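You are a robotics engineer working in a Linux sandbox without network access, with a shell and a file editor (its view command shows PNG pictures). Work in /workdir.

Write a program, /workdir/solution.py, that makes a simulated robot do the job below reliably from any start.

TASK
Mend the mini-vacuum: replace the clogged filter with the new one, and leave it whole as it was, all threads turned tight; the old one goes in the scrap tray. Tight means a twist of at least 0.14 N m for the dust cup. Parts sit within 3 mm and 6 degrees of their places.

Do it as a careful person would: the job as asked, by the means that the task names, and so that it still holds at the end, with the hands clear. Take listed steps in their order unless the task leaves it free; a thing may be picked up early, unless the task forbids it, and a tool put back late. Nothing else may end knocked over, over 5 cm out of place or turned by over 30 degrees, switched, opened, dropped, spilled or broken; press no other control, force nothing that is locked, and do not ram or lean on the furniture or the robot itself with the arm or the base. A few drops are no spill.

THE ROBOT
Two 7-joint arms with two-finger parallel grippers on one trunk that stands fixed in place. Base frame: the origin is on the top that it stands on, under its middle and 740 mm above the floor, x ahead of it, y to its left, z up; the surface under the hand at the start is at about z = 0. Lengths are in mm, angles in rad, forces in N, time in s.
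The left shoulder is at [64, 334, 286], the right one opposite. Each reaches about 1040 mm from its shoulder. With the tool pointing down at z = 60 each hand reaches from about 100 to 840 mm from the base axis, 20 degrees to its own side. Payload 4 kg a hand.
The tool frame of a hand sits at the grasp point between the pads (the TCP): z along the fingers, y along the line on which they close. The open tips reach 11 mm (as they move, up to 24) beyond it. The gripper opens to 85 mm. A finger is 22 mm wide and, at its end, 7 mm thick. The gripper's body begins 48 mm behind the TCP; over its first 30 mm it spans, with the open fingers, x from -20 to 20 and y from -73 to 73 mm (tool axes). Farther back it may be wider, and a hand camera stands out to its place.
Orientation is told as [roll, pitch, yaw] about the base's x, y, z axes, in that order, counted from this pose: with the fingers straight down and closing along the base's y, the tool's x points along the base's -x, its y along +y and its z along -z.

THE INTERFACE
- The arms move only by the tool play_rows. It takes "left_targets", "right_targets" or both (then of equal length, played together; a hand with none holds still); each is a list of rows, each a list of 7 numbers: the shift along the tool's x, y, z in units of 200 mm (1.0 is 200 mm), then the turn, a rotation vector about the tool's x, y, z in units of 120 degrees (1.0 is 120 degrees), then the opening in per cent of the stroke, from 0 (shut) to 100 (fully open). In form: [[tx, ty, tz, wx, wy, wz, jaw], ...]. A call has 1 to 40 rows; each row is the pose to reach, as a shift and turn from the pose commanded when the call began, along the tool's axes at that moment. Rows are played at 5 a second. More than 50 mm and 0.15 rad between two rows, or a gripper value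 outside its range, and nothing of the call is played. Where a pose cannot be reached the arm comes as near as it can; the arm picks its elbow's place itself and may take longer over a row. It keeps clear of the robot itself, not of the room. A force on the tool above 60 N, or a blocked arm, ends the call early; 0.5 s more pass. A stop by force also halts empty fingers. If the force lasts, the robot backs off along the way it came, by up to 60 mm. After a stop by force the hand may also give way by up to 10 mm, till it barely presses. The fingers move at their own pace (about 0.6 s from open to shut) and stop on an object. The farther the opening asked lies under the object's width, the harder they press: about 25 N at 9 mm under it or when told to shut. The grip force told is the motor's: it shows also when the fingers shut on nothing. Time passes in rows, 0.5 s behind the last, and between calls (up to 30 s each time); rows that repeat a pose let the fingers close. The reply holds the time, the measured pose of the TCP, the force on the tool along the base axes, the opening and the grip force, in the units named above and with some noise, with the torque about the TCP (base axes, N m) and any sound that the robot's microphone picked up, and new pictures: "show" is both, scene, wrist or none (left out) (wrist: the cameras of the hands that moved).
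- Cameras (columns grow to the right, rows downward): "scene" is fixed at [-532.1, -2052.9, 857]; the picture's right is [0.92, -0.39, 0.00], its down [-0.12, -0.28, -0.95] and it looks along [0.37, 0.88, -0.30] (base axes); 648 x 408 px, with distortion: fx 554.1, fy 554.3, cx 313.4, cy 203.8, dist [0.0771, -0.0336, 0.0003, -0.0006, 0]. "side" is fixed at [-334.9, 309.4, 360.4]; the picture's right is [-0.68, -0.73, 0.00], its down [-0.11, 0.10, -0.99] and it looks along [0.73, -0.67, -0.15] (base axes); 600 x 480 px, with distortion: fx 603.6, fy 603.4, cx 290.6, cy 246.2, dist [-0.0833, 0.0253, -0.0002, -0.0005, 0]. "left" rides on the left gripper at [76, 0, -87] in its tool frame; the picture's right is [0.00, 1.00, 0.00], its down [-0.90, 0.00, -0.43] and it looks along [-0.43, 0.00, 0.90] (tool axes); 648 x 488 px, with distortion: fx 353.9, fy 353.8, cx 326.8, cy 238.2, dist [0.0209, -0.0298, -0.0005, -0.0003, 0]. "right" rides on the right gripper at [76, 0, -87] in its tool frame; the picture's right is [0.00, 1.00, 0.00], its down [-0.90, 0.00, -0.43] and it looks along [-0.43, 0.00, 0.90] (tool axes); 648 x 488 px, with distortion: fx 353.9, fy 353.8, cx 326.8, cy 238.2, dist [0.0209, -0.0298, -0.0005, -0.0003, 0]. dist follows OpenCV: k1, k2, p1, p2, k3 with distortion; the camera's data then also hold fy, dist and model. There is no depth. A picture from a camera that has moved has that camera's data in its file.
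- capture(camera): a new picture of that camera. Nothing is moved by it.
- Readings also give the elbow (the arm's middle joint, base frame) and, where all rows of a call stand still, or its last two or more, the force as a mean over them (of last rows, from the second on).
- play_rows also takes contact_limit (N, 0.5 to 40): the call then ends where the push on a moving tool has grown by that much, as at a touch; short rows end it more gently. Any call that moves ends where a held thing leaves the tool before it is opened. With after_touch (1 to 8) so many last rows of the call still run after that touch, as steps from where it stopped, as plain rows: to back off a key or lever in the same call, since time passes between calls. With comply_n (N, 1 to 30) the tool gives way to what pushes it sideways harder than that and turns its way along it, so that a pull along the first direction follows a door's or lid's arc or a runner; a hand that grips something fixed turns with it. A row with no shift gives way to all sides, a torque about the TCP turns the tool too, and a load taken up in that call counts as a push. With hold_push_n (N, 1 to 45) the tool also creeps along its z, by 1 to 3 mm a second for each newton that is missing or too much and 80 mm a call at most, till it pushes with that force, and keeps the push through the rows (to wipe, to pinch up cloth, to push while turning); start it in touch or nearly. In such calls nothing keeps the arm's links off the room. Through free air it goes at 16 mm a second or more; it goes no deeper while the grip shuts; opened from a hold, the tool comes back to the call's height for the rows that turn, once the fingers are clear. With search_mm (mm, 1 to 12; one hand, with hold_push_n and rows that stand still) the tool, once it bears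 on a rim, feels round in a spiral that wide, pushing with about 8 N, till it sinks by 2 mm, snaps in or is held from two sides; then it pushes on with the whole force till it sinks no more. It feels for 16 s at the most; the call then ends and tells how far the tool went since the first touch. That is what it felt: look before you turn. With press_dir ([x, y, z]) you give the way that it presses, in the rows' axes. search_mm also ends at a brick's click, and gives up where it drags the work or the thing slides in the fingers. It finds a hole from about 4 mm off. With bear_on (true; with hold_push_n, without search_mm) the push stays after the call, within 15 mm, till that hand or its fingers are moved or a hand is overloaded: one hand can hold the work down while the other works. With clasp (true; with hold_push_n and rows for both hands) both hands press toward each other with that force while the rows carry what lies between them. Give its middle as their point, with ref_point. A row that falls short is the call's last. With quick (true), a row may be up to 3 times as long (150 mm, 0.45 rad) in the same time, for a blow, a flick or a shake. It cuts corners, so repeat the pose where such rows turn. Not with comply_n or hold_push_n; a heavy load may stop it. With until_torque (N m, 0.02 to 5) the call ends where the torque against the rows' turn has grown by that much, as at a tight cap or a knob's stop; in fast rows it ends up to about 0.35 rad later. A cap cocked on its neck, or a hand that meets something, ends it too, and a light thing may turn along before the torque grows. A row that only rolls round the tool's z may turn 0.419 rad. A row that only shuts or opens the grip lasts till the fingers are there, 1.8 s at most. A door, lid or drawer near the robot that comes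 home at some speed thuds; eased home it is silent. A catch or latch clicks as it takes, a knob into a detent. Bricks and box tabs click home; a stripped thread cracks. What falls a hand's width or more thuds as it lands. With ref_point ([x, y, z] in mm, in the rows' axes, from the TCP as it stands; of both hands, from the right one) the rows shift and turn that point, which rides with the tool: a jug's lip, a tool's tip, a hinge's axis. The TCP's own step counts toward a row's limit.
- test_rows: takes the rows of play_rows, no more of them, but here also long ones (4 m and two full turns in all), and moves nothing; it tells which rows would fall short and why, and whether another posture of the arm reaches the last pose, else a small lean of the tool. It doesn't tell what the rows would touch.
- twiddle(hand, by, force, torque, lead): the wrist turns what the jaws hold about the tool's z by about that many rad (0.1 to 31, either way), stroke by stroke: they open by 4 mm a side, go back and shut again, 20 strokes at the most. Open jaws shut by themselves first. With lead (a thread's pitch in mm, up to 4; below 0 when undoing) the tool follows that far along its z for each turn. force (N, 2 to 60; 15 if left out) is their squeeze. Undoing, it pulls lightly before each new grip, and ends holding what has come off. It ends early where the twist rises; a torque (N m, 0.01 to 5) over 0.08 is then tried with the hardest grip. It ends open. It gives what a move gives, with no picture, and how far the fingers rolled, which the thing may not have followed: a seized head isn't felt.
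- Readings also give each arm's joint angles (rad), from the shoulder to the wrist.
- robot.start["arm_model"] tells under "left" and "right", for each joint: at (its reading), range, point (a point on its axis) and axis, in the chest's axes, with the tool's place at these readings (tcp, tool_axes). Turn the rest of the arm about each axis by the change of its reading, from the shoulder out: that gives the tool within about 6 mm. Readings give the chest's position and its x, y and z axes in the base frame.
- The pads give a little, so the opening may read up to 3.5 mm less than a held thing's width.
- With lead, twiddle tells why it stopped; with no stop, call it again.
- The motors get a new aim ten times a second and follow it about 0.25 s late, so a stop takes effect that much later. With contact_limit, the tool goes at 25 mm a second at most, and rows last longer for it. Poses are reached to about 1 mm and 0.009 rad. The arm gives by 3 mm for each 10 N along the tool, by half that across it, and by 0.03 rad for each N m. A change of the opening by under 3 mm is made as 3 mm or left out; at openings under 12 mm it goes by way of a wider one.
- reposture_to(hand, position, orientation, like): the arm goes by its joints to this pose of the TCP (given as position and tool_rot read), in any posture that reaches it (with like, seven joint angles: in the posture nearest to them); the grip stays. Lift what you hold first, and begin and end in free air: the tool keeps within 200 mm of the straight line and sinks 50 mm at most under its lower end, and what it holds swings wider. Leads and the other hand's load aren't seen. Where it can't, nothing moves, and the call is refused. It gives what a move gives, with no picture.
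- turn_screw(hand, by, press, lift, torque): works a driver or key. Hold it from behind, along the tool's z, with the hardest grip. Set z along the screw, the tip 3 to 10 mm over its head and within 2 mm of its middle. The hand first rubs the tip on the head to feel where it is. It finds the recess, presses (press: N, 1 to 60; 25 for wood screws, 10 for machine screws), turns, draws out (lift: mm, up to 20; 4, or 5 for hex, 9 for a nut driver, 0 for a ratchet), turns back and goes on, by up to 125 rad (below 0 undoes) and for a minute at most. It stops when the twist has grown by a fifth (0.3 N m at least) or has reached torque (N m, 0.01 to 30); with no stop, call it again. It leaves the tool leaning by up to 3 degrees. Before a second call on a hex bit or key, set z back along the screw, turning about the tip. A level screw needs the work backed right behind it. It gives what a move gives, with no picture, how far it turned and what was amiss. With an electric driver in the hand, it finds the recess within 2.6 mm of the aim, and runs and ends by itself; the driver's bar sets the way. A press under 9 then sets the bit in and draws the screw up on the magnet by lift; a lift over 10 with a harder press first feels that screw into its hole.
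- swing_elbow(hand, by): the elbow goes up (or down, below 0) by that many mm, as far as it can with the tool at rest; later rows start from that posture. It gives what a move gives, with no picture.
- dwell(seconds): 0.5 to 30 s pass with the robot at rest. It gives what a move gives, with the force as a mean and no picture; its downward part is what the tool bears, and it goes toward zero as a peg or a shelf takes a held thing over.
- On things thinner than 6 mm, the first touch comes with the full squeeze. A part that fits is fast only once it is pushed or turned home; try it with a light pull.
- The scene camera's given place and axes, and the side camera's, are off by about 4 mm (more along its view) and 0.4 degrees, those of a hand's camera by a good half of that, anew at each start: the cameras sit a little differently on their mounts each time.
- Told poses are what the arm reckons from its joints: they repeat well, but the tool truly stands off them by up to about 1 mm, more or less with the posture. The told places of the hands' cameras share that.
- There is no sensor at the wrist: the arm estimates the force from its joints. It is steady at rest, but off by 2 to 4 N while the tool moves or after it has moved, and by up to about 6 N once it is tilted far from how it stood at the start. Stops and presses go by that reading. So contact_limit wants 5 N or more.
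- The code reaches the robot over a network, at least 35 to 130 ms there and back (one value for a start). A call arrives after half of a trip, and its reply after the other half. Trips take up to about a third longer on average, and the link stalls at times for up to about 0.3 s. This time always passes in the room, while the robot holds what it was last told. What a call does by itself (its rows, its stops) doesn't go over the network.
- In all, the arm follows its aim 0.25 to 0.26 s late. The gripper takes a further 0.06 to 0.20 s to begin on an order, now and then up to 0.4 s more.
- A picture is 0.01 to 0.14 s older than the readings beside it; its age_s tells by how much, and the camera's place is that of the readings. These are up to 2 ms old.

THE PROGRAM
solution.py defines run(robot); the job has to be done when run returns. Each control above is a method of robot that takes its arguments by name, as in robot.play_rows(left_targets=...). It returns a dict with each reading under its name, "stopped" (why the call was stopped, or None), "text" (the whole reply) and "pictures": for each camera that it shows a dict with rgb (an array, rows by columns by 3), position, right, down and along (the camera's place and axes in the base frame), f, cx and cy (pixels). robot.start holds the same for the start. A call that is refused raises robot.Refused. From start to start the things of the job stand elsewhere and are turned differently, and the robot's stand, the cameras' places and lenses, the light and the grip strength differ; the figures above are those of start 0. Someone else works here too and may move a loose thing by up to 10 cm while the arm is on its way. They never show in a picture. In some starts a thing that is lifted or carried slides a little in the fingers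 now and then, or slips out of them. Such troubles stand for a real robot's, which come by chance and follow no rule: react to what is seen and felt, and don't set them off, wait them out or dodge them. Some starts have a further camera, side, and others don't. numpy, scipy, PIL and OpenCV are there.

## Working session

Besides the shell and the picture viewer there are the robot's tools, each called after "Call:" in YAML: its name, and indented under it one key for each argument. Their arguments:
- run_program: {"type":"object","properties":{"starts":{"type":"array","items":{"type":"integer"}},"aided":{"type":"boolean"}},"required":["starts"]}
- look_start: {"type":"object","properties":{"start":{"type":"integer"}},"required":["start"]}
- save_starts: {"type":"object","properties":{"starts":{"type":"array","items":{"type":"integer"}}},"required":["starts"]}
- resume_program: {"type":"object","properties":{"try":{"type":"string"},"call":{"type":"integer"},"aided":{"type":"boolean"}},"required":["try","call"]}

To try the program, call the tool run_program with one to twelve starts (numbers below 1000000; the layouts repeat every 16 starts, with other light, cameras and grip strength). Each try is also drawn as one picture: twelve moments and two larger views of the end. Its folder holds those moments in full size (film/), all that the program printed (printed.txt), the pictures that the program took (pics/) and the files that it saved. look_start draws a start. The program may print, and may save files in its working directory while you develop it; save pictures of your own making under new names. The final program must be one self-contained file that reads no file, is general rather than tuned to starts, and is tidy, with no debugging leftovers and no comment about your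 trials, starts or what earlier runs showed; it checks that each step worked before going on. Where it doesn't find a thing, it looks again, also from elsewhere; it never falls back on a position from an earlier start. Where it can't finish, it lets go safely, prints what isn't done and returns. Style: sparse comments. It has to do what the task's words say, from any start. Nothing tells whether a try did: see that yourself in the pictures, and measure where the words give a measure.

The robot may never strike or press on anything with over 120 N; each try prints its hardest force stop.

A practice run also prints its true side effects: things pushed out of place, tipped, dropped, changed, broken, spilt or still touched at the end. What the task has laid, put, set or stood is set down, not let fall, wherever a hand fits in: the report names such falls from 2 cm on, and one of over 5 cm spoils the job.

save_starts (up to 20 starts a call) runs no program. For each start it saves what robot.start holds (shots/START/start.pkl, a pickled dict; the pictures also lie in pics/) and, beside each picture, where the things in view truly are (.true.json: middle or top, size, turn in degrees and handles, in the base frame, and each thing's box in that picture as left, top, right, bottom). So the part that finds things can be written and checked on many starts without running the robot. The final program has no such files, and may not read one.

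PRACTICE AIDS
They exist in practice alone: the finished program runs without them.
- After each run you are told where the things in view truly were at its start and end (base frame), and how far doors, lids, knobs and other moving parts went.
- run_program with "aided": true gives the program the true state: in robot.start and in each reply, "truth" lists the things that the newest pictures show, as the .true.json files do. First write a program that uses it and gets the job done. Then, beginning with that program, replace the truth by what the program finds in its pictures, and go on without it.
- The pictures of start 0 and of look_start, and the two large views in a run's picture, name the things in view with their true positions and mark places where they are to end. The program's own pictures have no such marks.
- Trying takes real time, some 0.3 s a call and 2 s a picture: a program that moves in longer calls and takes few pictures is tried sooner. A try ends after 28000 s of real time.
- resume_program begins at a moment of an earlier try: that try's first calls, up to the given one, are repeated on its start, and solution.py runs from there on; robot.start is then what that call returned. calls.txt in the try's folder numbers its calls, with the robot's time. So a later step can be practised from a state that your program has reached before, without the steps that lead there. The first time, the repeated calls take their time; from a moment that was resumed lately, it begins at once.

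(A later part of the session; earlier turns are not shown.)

```bash
cd /workdir && ls && cat build.sh && wc -l src/*.py
```

```text
build.sh
ex.py
lib0.py
pics
runs
shots
solution.py
src
start0
tools
view
#!/bin/bash
# build.sh dev|final
cd /workdir/src
case $1 in
 dev) cat core.py sight.py parts.py eyes.py plan.py job.py dev.py ;;
 final) cat core.py sight.py parts.py eyes.py plan.py job.py ;;
esac > ../solution.py
python3 -c "import ast;ast.parse(open('/workdir/solution.py').read())" && wc -l ../solution.py
  296 src/core.py
   90 src/dev.py
   15 src/exp.py
  104 src/eyes.py
  649 src/job.py
  106 src/parts.py
  299 src/plan.py
  274 src/sight.py
   24 src/truth_eyes.py
 1857 total
```

```bash
cd /workdir && cat src/core.py src/sight.py
```

```text
"""Replace the filter of the mini-vacuum.

The left hand keeps the motor unit from spinning, the right hand does the rest and looks with its camera.
A pose is (x, y, z, yaw, tilt): the jaws always close level, and a positive tilt swings the fingers toward yaw.
"""
from contextlib import suppress
from dataclasses import dataclass
from itertools import product

import cv2
import numpy as np
from scipy.optimize import least_squares
from scipy.spatial.transform import Rotation

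DEG = np.pi / 180
UP = np.array([0.0, 0.0, 1.0])
LEVEL = np.eye(3)[:2]
DOWNWARD = np.diag([-1.0, 1.0, -1.0])
UPPER_ARM, FOREARM, WRIST = 421.0, 314.0, 309.5
GATE = 85.0


class Trouble(Exception):
    """A step did not work."""


class NoWay(Trouble):
    """The hand cannot get there."""


class Stranded(Trouble):
    """Trying again would not help."""


def wrap(angle):
    return (angle + np.pi) % (2 * np.pi) - np.pi


def unit(v):
    return v / np.maximum(np.linalg.norm(v, axis=-1, keepdims=True), 1e-9)


def dot(a, b):
    return (a * b).sum(-1)


def level(angles):
    return np.stack([np.cos(angles), np.sin(angles), 0 * angles], -1)


def axes(pose):
    """Tool axes of poses, as columns."""
    c, s = np.cos(pose[..., 3]), np.sin(pose[..., 3])
    ct, st = np.cos(pose[..., 4]), np.sin(pose[..., 4])
    return np.stack([np.stack([-ct * c, -ct * s, -st], -1), np.stack([-s, c, 0 * s], -1),
                     np.stack([st * c, st * s, -ct], -1)], -1)


def shifted(pose, by):
    return pose + np.r_[by, 0, 0]


def raised(pose, by):
    return shifted(pose, by * UP)


def cylinder(foot, radius, height, axis=UP):
    def distance(p):
        along = (p - foot) @ axis
        out = np.sqrt(np.maximum(dot(p - foot, p - foot) - along ** 2, 0))
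        return np.maximum(out - radius, np.maximum(along - height, -along))
    return distance


def block(middle, size, yaw=0.0, ramp=False, hollow=False):
    """A box on the table; a ramp rises along its x, a hollow one is only its walls."""
    c, s = np.cos(yaw), np.sin(yaw)

    def distance(p):
        dx, dy = p[..., 0] - middle[0], p[..., 1] - middle[1]
        x, y = c * dx + s * dy, c * dy - s * dx
        side = np.maximum(abs(x) - size[0] / 2, abs(y) - size[1] / 2)
        gap = np.maximum(np.maximum(side, -side - 4) if hollow else side, p[..., 2] - size[2])
        if ramp:
            gap = np.maximum(gap, (p[..., 2] * size[0] - (x + size[0] / 2) * size[2]) / np.hypot(size[0], size[2]))
        return gap
    return distance


def balls(centres, radii):
    def distance(p):
        square = dot(p, p)[..., None] - 2 * p @ centres.T + dot(centres, centres)
        return (np.sqrt(np.maximum(square, 0)) - radii).min(-1)
    return distance


def fingertip(opening):
    return np.interp(opening, [0, 26, 56, 70, 85], [24, 23.5, 21, 17, 11])


def hand_balls(opening):
    """The gripper with its camera and wrist as balls (x, y, z, radius) in the tool frame."""
    half, tip = opening / 2, fingertip(opening)
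    shape = [(0, 0, -85, 37), (50, 0, -102, 20), (-38, 0, -100, 25), (58, 0, -150, 26)]
    shape += [(x, 0, z, 16) for x in (73, 90) for z in (-91, -106)]
    shape += [(0, 0, z, 38) for z in (-115, -145, -175)] + [(0, 0, z, 44) for z in (-215, -260, -305)]
    for side in (-1, 1):
        shape += [(x, side * (half + 6), tip - back, 7.5) for x in (-5, 5) for back in (7, 18, 29)]
        shape += [(0, side * (half + 14), tip - 47, 19), (0, side * (half / 2 + 36), tip - 72, 19),
                  (0, side * (half / 4 + 45), -80, 19), (56, side * 23, -150, 26), (22, side * 23, -150, 26)]
    return np.array(shape, float)


class Hand:
    """One arm: its readings, its reach and its moves."""

    def __init__(self, robot, side):
        self.robot, self.side = robot, side
        start = robot.start
        base = np.array(start["arm_model"][side]["point"][0]) + start["chest position"]
        self.shoulder = np.array([base[0], base[1], start["chest position"][2]])
        self.read(start)
        self.jaw, self.shut = self.opening, 0.0

    def read(self, reply, aim=None):
        """Take in a reply; aim is the pose commanded, if the call got there."""
        position = np.array(reply[self.side + "_position"], float)
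        self.rotation = Rotation.from_euler("xyz", reply[self.side + "_tool_rot"]).as_matrix() @ DOWNWARD
        _, y, z = self.rotation.T
        yaw = np.arctan2(-y[0], y[1])
        self.pose = self.unwound(np.r_[position, yaw, np.arctan2(z[0] * np.cos(yaw) + z[1] * np.sin(yaw), -z[2])])
        self.opening, self.joints = reply[self.side + "_opening"], reply[self.side + "_joint angles"]
        self.aim = self.pose.copy() if aim is None else aim.copy()
        self.aim_rotation = self.rotation if aim is None else axes(aim)

    def posture(self, pose):
        """Elbow, wrist and the wrist's three angles, with the elbow up."""
        tool = axes(pose)
        wrist = pose[..., :3] - WRIST * tool[..., 2]
        reach = wrist - self.shoulder
        span = np.linalg.norm(reach, axis=-1)
        out = unit(reach * [1, 1, 0])
        rise = np.arcsin(reach[..., 2] / span) + np.arccos(
            np.clip((UPPER_ARM ** 2 + span ** 2 - FOREARM ** 2) / (2 * UPPER_ARM * span), -1, 1))
        elbow = self.shoulder + UPPER_ARM * (np.cos(rise)[..., None] * out + np.sin(rise)[..., None] * UP)
        fore, elbow_axis = unit(wrist - elbow), np.cross(UP, out)
        hinge = unit(np.cross(fore, tool[..., 2]) + 0.02 * elbow_axis)
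        bent_over = pose[..., 4] < -1 if self.side == "left" else dot(hinge, elbow_axis) < 0
        hinge = hinge * np.where(bent_over, -1, 1)[..., None]
        swivel = np.arccos(np.clip(dot(hinge, elbow_axis), -1, 1))
        bend = np.arccos(np.clip(dot(fore, tool[..., 2]), -1, 1))
        roll = np.arctan2(dot(np.cross(hinge, tool[..., 1]), tool[..., 2]), -dot(hinge, tool[..., 1]))
        rough = pose[..., 3] - np.arctan2(out[..., 1], out[..., 0]) - np.pi
        return elbow, wrist, swivel, bend, rough + wrap(roll - rough)

    def unwound(self, poses):
        """The same poses with the yaw that the last joint reaches them at."""
        poses = np.array(poses, float)
        roll = self.posture(poses)[4]
        poses[..., 3] += wrap(roll) - roll
        return poses

    def strain(self, poses):
        """How awkward poses are for the arm; infinite where it cannot take them."""
        _, wrist, swivel, bend, roll = self.posture(poses)
        span = np.linalg.norm(wrist - self.shoulder, axis=-1)
        cost = 0.1 * roll ** 2 + np.maximum(abs(roll) - 2, 0) * 3 + np.maximum(285 - span, 0) / 25
        if self.side == "right":
            cost += swivel ** 2 * np.where(bend < 0.6, 2, 0.5)
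        return np.where((span > 254) & (span < 715) & (bend < 1.95) & (abs(roll) < 2.85), cost, np.inf)

    def body(self, poses, opening, load=None):
        """Centres and radii of the balls that make up forearm, hand and load."""
        shape = hand_balls(opening)
        if load is not None:
            shape = np.vstack([shape, load])
        centres = poses[..., None, :3] + shape[:, :3] @ np.swapaxes(axes(poses), -1, -2)
        elbow, wrist = self.posture(poses)[:2]
        links = [wrist + (elbow - wrist) * share for share in (0.2, 0.4, 0.6, 0.8, 1.0)]
        return np.concatenate([centres, np.stack(links, -2)], -2), np.r_[shape[:, 3], [48] * len(links)]

    def rows(self, poses, jaw):
        turns = Rotation.from_matrix(self.aim_rotation.T @ axes(poses)).as_rotvec()
        for before, turn in zip(turns, turns[1:]):
            if np.linalg.norm(turn - before) > np.pi:
                turn -= 2 * np.pi * unit(turn)
        shifts = (poses[:, :3] - self.aim[:3]) @ self.aim_rotation / 200
        return np.c_[shifts, turns / (120 * DEG), np.full(len(poses), min(jaw / 0.85, 100))].tolist()

    def holds(self):
        return self.opening > self.shut + 8

    def play(self, poses, jaw=None, **options):
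        """Play poses as rows; returns why they were cut short, or None."""
        self.jaw = self.jaw if jaw is None else jaw
        while len(poses):
            batch = poses[:40]
            reply = self.robot.play_rows(**{self.side + "_targets": self.rows(batch, self.jaw)}, **options)
            stop = reply["stopped"] or ("out of reach" if "out of reach" in reply["text"] else None)
            self.read(reply, None if stop or "hold_push_n" in options else batch[-1])
            if stop and not ("left the tool" in stop and self.holds()):
                return stop
            done = np.linalg.norm((batch - self.pose) * [1, 1, 1, 200, 200], axis=1).argmin() + 1 if stop else 40
            poses = poses[done:]
        return None

    def move(self, *stops, step=30.0, turn=0.13, rest=0, **options):
        """Go straight from stop to stop."""
        poses = []
        for a, b in zip((self.aim,) + stops, stops):
            count = int(max(1, np.ceil(np.linalg.norm((b - a)[:3]) / step), np.ceil(np.hypot(*(b - a)[3:]) / turn)))
            poses += list(np.linspace(a, b, count + 1)[1:])
        return self.play(np.array(poses + [stops[-1]] * rest), **options)

    def reckon(self):
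        """In free air the reading tells what is commanded, which is not known well after a stop or a push."""
        shift = self.pose - self.aim
        turn = Rotation.from_matrix(self.aim_rotation.T @ self.rotation).as_rotvec()
        self.aim = self.aim + shift * np.clip(np.linalg.norm(shift[:3]) / 2, 0.3, 1)
        turn *= np.clip(np.linalg.norm(turn) / 0.02, 0.3, 1)
        self.aim_rotation = self.aim_rotation @ Rotation.from_rotvec(turn).as_matrix()

    def trim(self, pose):
        """In free air, take out the error that is left at a pose."""
        if np.linalg.norm(self.pose[:3] - pose[:3]) > 0.8:
            self.reckon()
            self.move(pose, rest=1)

    def grip(self, jaw):
        self.play(self.aim[None], jaw)
        return self.opening

    def call(self, name, **arguments):
        reply = getattr(self.robot, name)(hand=self.side, **arguments)
        self.read(reply)
        return reply

    def reposture(self, pose, like):
        turn = Rotation.from_matrix(axes(pose) @ DOWNWARD).as_euler("xyz")
        self.call("reposture_to", position=pose[:3].tolist(), orientation=turn.tolist(), like=like)

    def can_follow(self, poses):
        some = poses[np.unique(np.linspace(0, len(poses) - 1, 40).round().astype(int))]
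        reply = self.robot.test_rows(**{self.side + "_targets": self.rows(some, self.jaw)})
        return "fall short" not in reply["text"]

    def line(self, a, b):
        """Poses from a to b, swinging round the arm's own base."""
        ends = np.array([a, b], float)
        reach = ends[:, :2] - self.shoulder[:2]
        ends[:, 0], ends[:, 1] = np.hypot(*reach.T), np.arctan2(reach[:, 1], reach[:, 0])
        change = ends[1] - ends[0]
        length = np.linalg.norm([change[0], change[1] * ends[:, 0].max(), change[2]])
        count = int(max(1, np.ceil(length / 28), np.ceil(np.hypot(*change[3:]) / 0.13)))
        poses = ends[0] + np.arange(1, count + 1)[:, None] / count * change
        poses[:, :2] = self.shoulder[:2] + poses[:, :1] * np.c_[np.cos(poses[:, 1]), np.sin(poses[:, 1])]
        return poses


def clearance(hand, poses, opening, solids, load=None, floor=-3.0):
    """Least distance from the arm at each pose to the solids and to a floor."""
    centres, radii = hand.body(poses, opening, load)
    least = (centres[..., 2] - radii).min(-1) - floor
    for solid in solids:
        least = np.minimum(least, (solid(centres) - radii).min(-1))
    return least


def routes(hand, goal, solids, load=None):
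    """Clear ways for the hand to a pose, low and short ones first."""
    start = hand.aim
    opening = max(hand.jaw, hand.opening)
    at_ends = clearance(hand, np.array([start, goal]), opening, solids, load) - 1.5
    ways = [[]] if np.linalg.norm((goal - start)[:2]) < 80 or min(start[2], goal[2]) > 190 else []
    for height in (190, 230, 270, 320, 370, 420):
        ups = []
        for end in (start, goal):
            rise, back = max(height - end[2], 0), -axes(end)[:, 2]
            ups.append([raised(end, rise)] + ([shifted(end, back * rise / back[2])] if 0.4 < back[2] < 0.99 else []))
        ways += [[a, b] for a in ups[0] for b in ups[1]]
    dice = np.random.default_rng(0)
    for count in range(300):
        via = (start + goal) / 2 + dice.normal(size=5) * [90, 90, 0, 0.6, 0.2]
        via[2] = dice.uniform(250, 450)
        lift = dice.uniform(0, 1, 2) * np.maximum(via[2] - [start[2], goal[2]], 0)
        turning = [np.r_[via[:3], end[3], 0] for end in (start, goal)] if count % 2 else [via]
        ways.append([raised(start, lift[0]), *turning, raised(goal, lift[1])])
    for margin in (25, 12):
        for way in ways:
            stops = [start] + way + [goal]
            poses = np.vstack([hand.line(a, b) for a, b in zip(stops, stops[1:]) if abs(a - b).max() > 1e-6] or [goal])
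            away = [np.linalg.norm(poses[:, :3] - end[:3], axis=1) for end in (start, goal)]
            need = np.minimum(margin, np.minimum(at_ends[0] + away[0] / 8, at_ends[1] + away[1] / 8))
            if np.isfinite(hand.strain(poses[away[0] > 20])).all() and (
                    clearance(hand, poses, opening, solids, load) >= need).all():
                yield poses


# Hue as log(r/g) and log(b/g) with its leeway, then the range of brightness; the bare table is (0, 0) and 1.
COLOURS = {
    "table": ((0, 0), 0.04, 0.4, 9),
    "white": ((-0.03, 0.07), 0.04, 0.3, 9),
    "pale": ((-0.02, 0.05), 0.045, 0.3, 9),
    "grey": ((-0.04, 0.09), 0.09, 0, 9),
    "dark": ((-0.05, 0.11), 0.13, 0, 0.52),
    "tan": ((0.05, -0.05), 0.05, 0.2, 0.95),
    "brown": ((0.11, -0.1), 0.15, 0, 0.4),
    "orange": ((0.54, -0.47), (0.2, 0.36), 0, 9),
    "murky": ((0.4, -0.15), (0.3, 0.4), 0, 0.22),
    "blue": ((-0.54, 0.6), 0.3, 0, 9),
    "red": ((0.8, 0), 0.3, 0, 9),
}


def camera_axes(picture):
    return np.array([picture[key] for key in ("right", "down", "along")], float).T


def table_colour(pictures):
    pixels = np.vstack([cv2.blur(p["rgb"], (3, 3))[:300:4, ::4].reshape(-1, 3) for p in pictures]) + 1.0
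    hue = np.log(pixels[:, ::2] / pixels[:, 1:2])
    keep = (abs(hue) < 0.35).all(1) & (pixels[:, 1] > np.percentile(pixels[:, 1], 40))
    for leeway in (0.06, 0.03):
        keep &= (abs(hue - np.median(hue[keep], 0)) < leeway).all(1)
    return np.median(pixels[keep], 0)


def sample(image, pixels):
    flat = pixels.reshape(-1, pixels.shape[-2], 2).astype(np.float32)
    return cv2.remap(image, flat, None, cv2.INTER_LINEAR).reshape(pixels.shape[:-1] + image.shape[2:])


class View:
    """A picture from a hand's camera, with maps of its edges and colours."""

    def __init__(self, picture, mount, tcp, opening):
        self.picture, self.mount, self.tcp, self.opening, self.maps = picture, mount, tcp, opening, {}
        self.told = camera_axes(picture)
        self.tool = self.told @ mount[1].T
        self.correct(np.zeros(6))

    def correct(self, error):
        """Place the camera by the hand's own reading, corrected by a shift and a turn in the camera's axes."""
        self.eye = self.tcp + self.tool @ self.mount[0] + self.told @ error[:3]
        self.frame = self.told @ Rotation.from_rotvec(error[3:]).as_matrix()

    def project(self, points):
        p = self.picture
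        local = (points - self.eye) @ self.frame
        x, y = np.moveaxis(np.clip(local[..., :2] / np.maximum(local[..., 2:], 1), -1.3, 1.3), -1, 0)
        k1, k2, p1, p2, k3 = p["dist"]
        square = x * x + y * y
        gain = 1 + square * (k1 + square * (k2 + square * k3))
        return np.stack([p["f"] * (x * gain + 2 * p1 * x * y + p2 * (square + 2 * x * x)) + p["cx"],
                         p["fy"] * (y * gain + 2 * p2 * x * y + p1 * (square + 2 * y * y)) + p["cy"]], -1)

    def develop(self, white):
        image = self.picture["rgb"].astype(np.float32) / white.astype(np.float32)
        light = np.log(image + 0.25)
        grey = light.mean(-1)
        tensor = 0
        for channel, blur in ((grey, 0.9), (1.5 * (light[..., 0] - grey), 1.3), (1.5 * (light[..., 2] - grey), 1.3)):
            dy, dx = np.gradient(cv2.GaussianBlur(channel, (0, 0), blur))
            tensor = tensor + np.dstack([dx * dx - dy * dy, 2 * dx * dy, dx * dx + dy * dy])
        self.edges = tensor[..., :2] / (cv2.dilate(tensor[..., 2], np.ones((5, 5))) + 0.013 ** 2)[..., None]
        smooth = cv2.GaussianBlur(image, (0, 0), 1.2) + 0.01
        self.hue, self.brightness = np.log(smooth[..., ::2] / smooth[..., 1:2]), smooth[..., 1]
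        self.clear = self.beside_fingers()

    def beside_fingers(self):
        clear = np.zeros(self.brightness.shape, np.float32)
        clear[3:-40, 3:-3] = 1
        half, tip = self.opening / 2, fingertip(self.opening)
        boxes = [(11.5, (half, half + 9), (tip - 40, tip)), (12, (half + 6, half + 15), (tip - 50, tip - 9)),
                 (20, (half + 3, half + 26), (tip - 62, tip - 38)),
                 (20, (half / 2 + 6, half / 2 + 48), (-80, tip - 56))]
        for side in (-1, 1):
            for width, ys, zs in boxes:
                corners = np.array([(x, side * y, z) for x in (-width, width) for y in ys for z in zs])
                outline = cv2.convexHull(self.project(self.tcp + corners @ self.tool.T).round().astype(np.int32))
                cv2.fillConvexPoly(clear, outline, 0)
        return cv2.erode(clear, np.ones((3, 3)))

    def colour(self, name):
        if name not in self.maps:
            hue, leeway, least, most = COLOURS[name]
            off = np.linalg.norm((self.hue - hue) / leeway, axis=-1)
            lit = np.clip(np.minimum(self.brightness - least + 0.1, most + 0.1 - self.brightness) * 10, 0, 1)
            self.maps[name] = (lit / (1 + off ** 6)).astype(np.float32)
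        return self.maps[name]

    def soft_edges(self, blur):
        if blur and blur not in self.maps:
            self.maps[blur] = cv2.GaussianBlur(self.edges, (0, 0), blur) * float(np.hypot(1, blur))
        return self.maps[blur] if blur else self.edges


class Lathe:
    """The look of a round thing. Its profile runs from the middle of the top round the outside; each row gives
    a ring's radius, height and weight as an edge, then the colour and outline weight of the face after it."""

    def __init__(self, *profile, squash=1.0):
        self.stretch = np.array([1, squash, 1])
        corners = np.array([row[:2] for row in profile], float)
        run = np.diff(corners, axis=0)
        normals = unit(np.c_[-run[:, 1], run[:, 0]])
        rings, outlines, patches = [], [], []
        for i, (radius, height, weight, colour, outline) in enumerate(profile):
            before, after = normals[max(i - 1, 0)], normals[min(i, len(normals) - 1)]
            if weight:
                rings += [(radius, height, angle, weight, *before, *after) for angle in np.arange(-174, 180, 12) * DEG]
            if outline:
                count = int(np.clip(np.linalg.norm(run[i]) / 6, 1, 6))
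                outlines += [(*(corners[i] + run[i] * (k + 0.5) / count), side, outline, *after)
                             for k in range(count) for side in (-1, 1)]
            if colour:
                patches += [(*(corners[i] + run[i] * share), angle, list(COLOURS).index(colour), *after)
                            for share in (0.3, 0.75) for angle in np.arange(-160, 180, 40) * DEG]
        self.rings, self.outlines, self.patches = (np.array(rows, float).T for rows in (rings, outlines, patches))

    def seen_from(self, feet, ups, eye):
        """The eye's place beside each placement, a map into the base frame, and how squarely faces are seen."""
        rise = dot(eye - feet, ups)[:, None]
        toward = eye - feet - rise * ups
        out = np.linalg.norm(toward, axis=1)[:, None] + 1e-6
        frames = np.stack([unit(toward), np.cross(ups, unit(toward)), ups], 1)

        def place(x, y, z):
            return np.stack(np.broadcast_arrays(x, y, z + 0 * out), -1) * self.stretch @ frames

        def facing(r, h, angle, nr, nh):
            return (nr * (out * np.cos(angle) - r) + nh * (rise - h)) / np.hypot(out, rise - h)

        return out, rise, place, facing

    def edges(self, feet, ups, eye):
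        """For each placement: points on its edges, their directions and their weights."""
        out, rise, place, facing = self.seen_from(feet, ups, eye)
        r, h, angle, weight, *normals = self.rings
        front = np.maximum(facing(r, h, angle, *normals[:2]), facing(r, h, angle, *normals[2:]))
        rings = (place(r * np.cos(angle), r * np.sin(angle), h), place(-np.sin(angle), np.cos(angle), 0),
                 weight * np.clip(front * 12, 0, 1))
        r, h, side, weight, nr, nh = self.outlines
        cos = (r - nh / nr * (rise - h)) / out
        sin = side * np.sqrt(np.maximum(1 - cos ** 2, 0))
        lying = 1 - ups[:, 2:] ** 2
        weight = weight * (abs(cos) < 0.9) * (1 + 4 * lying)
        outlines = place(r * cos, r * sin, h), place(nh * cos, nh * sin, -nr), weight
        points, tangents, weights = (np.hstack(pair) for pair in zip(rings, outlines))
        return feet[:, None] + points, tangents, weights

    def spots(self, feet, ups, eye):
        """For each placement: points on its faces, their colours and their weights."""
        _, _, place, facing = self.seen_from(feet, ups, eye)
        r, h, angle, colour, nr, nh = self.patches
        # An end face that looks sideways takes its hue from the table.
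        trust = np.where(abs(nh) > 0.9, np.clip(2 * nh * ups[:, 2:], 0.2, 1), 1)
        return (feet[:, None] + place(r * np.cos(angle), r * np.sin(angle), h), colour.astype(int),
                trust * np.clip(facing(r, h, angle, nr, nh) * 3 - 0.2, 0, 1))


class TrayLook:
    """The rim and the inside of the scrap tray, placed by its middle and the direction of its long side."""

    def edges(self, feet, ways, eye):
        steps = np.linspace(-0.85, 0.85, 12)
        rim = np.array([(60 * s, 50 * side, 30, 1, 0, 0) for s in steps for side in (-1, 1)]
                       + [(60 * side, 50 * s, 30, 0, 1, 0) for s in steps for side in (-1, 1)])
        frames = np.stack([ways, np.cross(UP, ways), 0 * ways + UP], 1)
        return feet[:, None] + rim[:, :3] @ frames, rim[:, 3:] @ frames, np.ones((len(feet), len(rim)))

    def spots(self, feet, ways, eye):
        inside = np.array([(56 * x, 46 * y, 30) for x in np.linspace(-1, 1, 5) for y in np.linspace(-1, 1, 5)])
        frames = np.stack([ways, np.cross(UP, ways), 0 * ways + UP], 1)
        return feet[:, None] + inside @ frames, np.full(25, list(COLOURS).index("red")), np.ones((len(feet), 25))


def in_sight(view, points, pixels, screens):
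    """Whether points are free of the fingers and, going by the first placement, of the screening solids."""
    seen = sample(view.clear, pixels)
    if screens:
        rays = points[0, :, None] + unit(view.eye - points[0])[:, None] * np.arange(3, 150, 4)[:, None]
        seen *= np.min([screen(rays) for screen in screens], (0, 2)) > 0
    return seen


def edge_match(view, look, feet, ups, blur, screens):
    """How well the edges of placements agree with a picture, and the share of them that is in sight."""
    points, tangents, weights = look.edges(feet, ups, view.eye)
    pixels = view.project(points)
    dx, dy = np.moveaxis(unit(view.project(points + 0.5 * tangents) - pixels), -1, 0)
    edge = sample(view.soft_edges(blur), pixels)
    seen = weights * in_sight(view, points, pixels, screens)
    along = edge[..., 0] * (dy * dy - dx * dx) - 2 * edge[..., 1] * dx * dy
    return dot(seen, along) / (seen.sum(1) + 2), seen.sum(1) / weights.sum(1)


def colour_match(view, look, feet, ups, screens=()):
    points, colours, weights = look.spots(feet, ups, view.eye)
    pixels = view.project(points)
    seen = weights * in_sight(view, points, pixels, screens)
    agree = sum(dot(seen[:, colours == c], sample(view.colour(list(COLOURS)[c]), pixels[:, colours == c]))
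                for c in set(colours))
    return agree / (seen.sum(1) + 0.5)


def best_views(scores):
    """Of several views, the worst third may have had something in the way."""
    return np.sort(scores, 0)[-((2 * len(scores) + 2) // 3):].mean(0)


def likeness(views, look, feet, ups, blur=0, screens=()):
    """One score for each placement: 0.6 or more for a true match, under 0.4 for chance."""
    scores = []
    for view in views:
        edges, share = edge_match(view, look, feet, ups, blur, screens)
        colours = colour_match(view, look, feet, ups, screens)
        scores.append((edges + 0.15) * (colours + 0.3) * np.minimum(share / 0.3, 1))
    return best_views(scores)


def fit(views, look, foot, up, shifts, turns=(), pivot=None, screens=()):
    """The best placement near a guess, within about these shifts and these turns round a pivot; and its score."""
    ways = np.vstack([np.c_[shifts, np.zeros((len(shifts), 3))]] + [np.r_[0, 0, 0, turn] for turn in turns])
    pivot = foot if pivot is None else pivot
    reach = np.linalg.norm(shifts, axis=1).max() * views[0].picture["f"] / np.linalg.norm(views[0].eye - foot)
    dice, count = np.random.default_rng(1), 100 * len(ways)
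    elite, scatter = np.zeros((1, len(ways))), np.eye(len(ways)) * 0.6
    while True:
        parents = elite[(dice.random(count) ** 2 * len(elite)).astype(int)]
        tries = np.vstack([elite, parents + dice.normal(size=parents.shape) @ scatter])
        moves = tries @ ways
        turned = Rotation.from_rotvec(moves[:, 3:])
        feet, ups = pivot + turned.apply(foot - pivot) + moves[:, :3], turned.apply(up)
        gap = reach / count ** (1 / len(ways))
        scores = likeness(views, look, feet, ups, 3 if gap > 6 else 1.5 if gap > 2.5 else 0, screens)
        order = np.argsort(0.02 * dot(tries, tries) - scores)
        if reach < 0.8:
            return feet[order[0]], ups[order[0]], scores[order[0]]
        elite = tries[order[:count // 16]]
        variance = 0.1 * scatter.T @ scatter + 0.25 * np.cov(elite.T)
        scatter, reach = np.linalg.cholesky(variance).T, reach * 0.55


def across(axis):
    """Two directions square to an axis and to each other."""
    return np.linalg.svd(axis[None])[2][1:]


def search(views, look, feet, ups, middle=0.0, screens=(), free=False):
    """The best of many placements, refined on its level or freely; middle is where along its axis the thing turns."""
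    ups = np.broadcast_to(ups, feet.shape)
    batches = np.array_split(np.arange(len(feet)), len(feet) // 4000 + 1)
    hues = np.concatenate([best_views([colour_match(view, look, feet[i], ups[i]) for view in views]) for i in batches])
    keep = np.argsort(-hues)[:4000]
    keep = keep[hues[keep] > 0.25]
    found = [(None, None, 0.0)]
    if len(keep):
        feet, ups = feet[keep], ups[keep]
        scores = likeness(views, look, feet, ups, 1.5)
        for _ in range(3 if free else 8):
            best = np.argmax(scores)
            if scores[best] < 0.4 * found[-1][2] or scores[best] <= 0:
                break
            turns = 0.2 * across(ups[best]) if free else [0.15 * UP] if abs(ups[best, 2]) < 0.9 else []
            found.append(fit(views, look, feet[best], ups[best], 5 * np.eye(3)[:2 + free], turns,
                             feet[best] + middle * ups[best], screens))
            found.sort(key=lambda placement: placement[2])
            scores[(np.linalg.norm(feet - feet[best], axis=1) < 12) & (ups @ ups[best] > 0.9)] = 0
    return found[-1]
```

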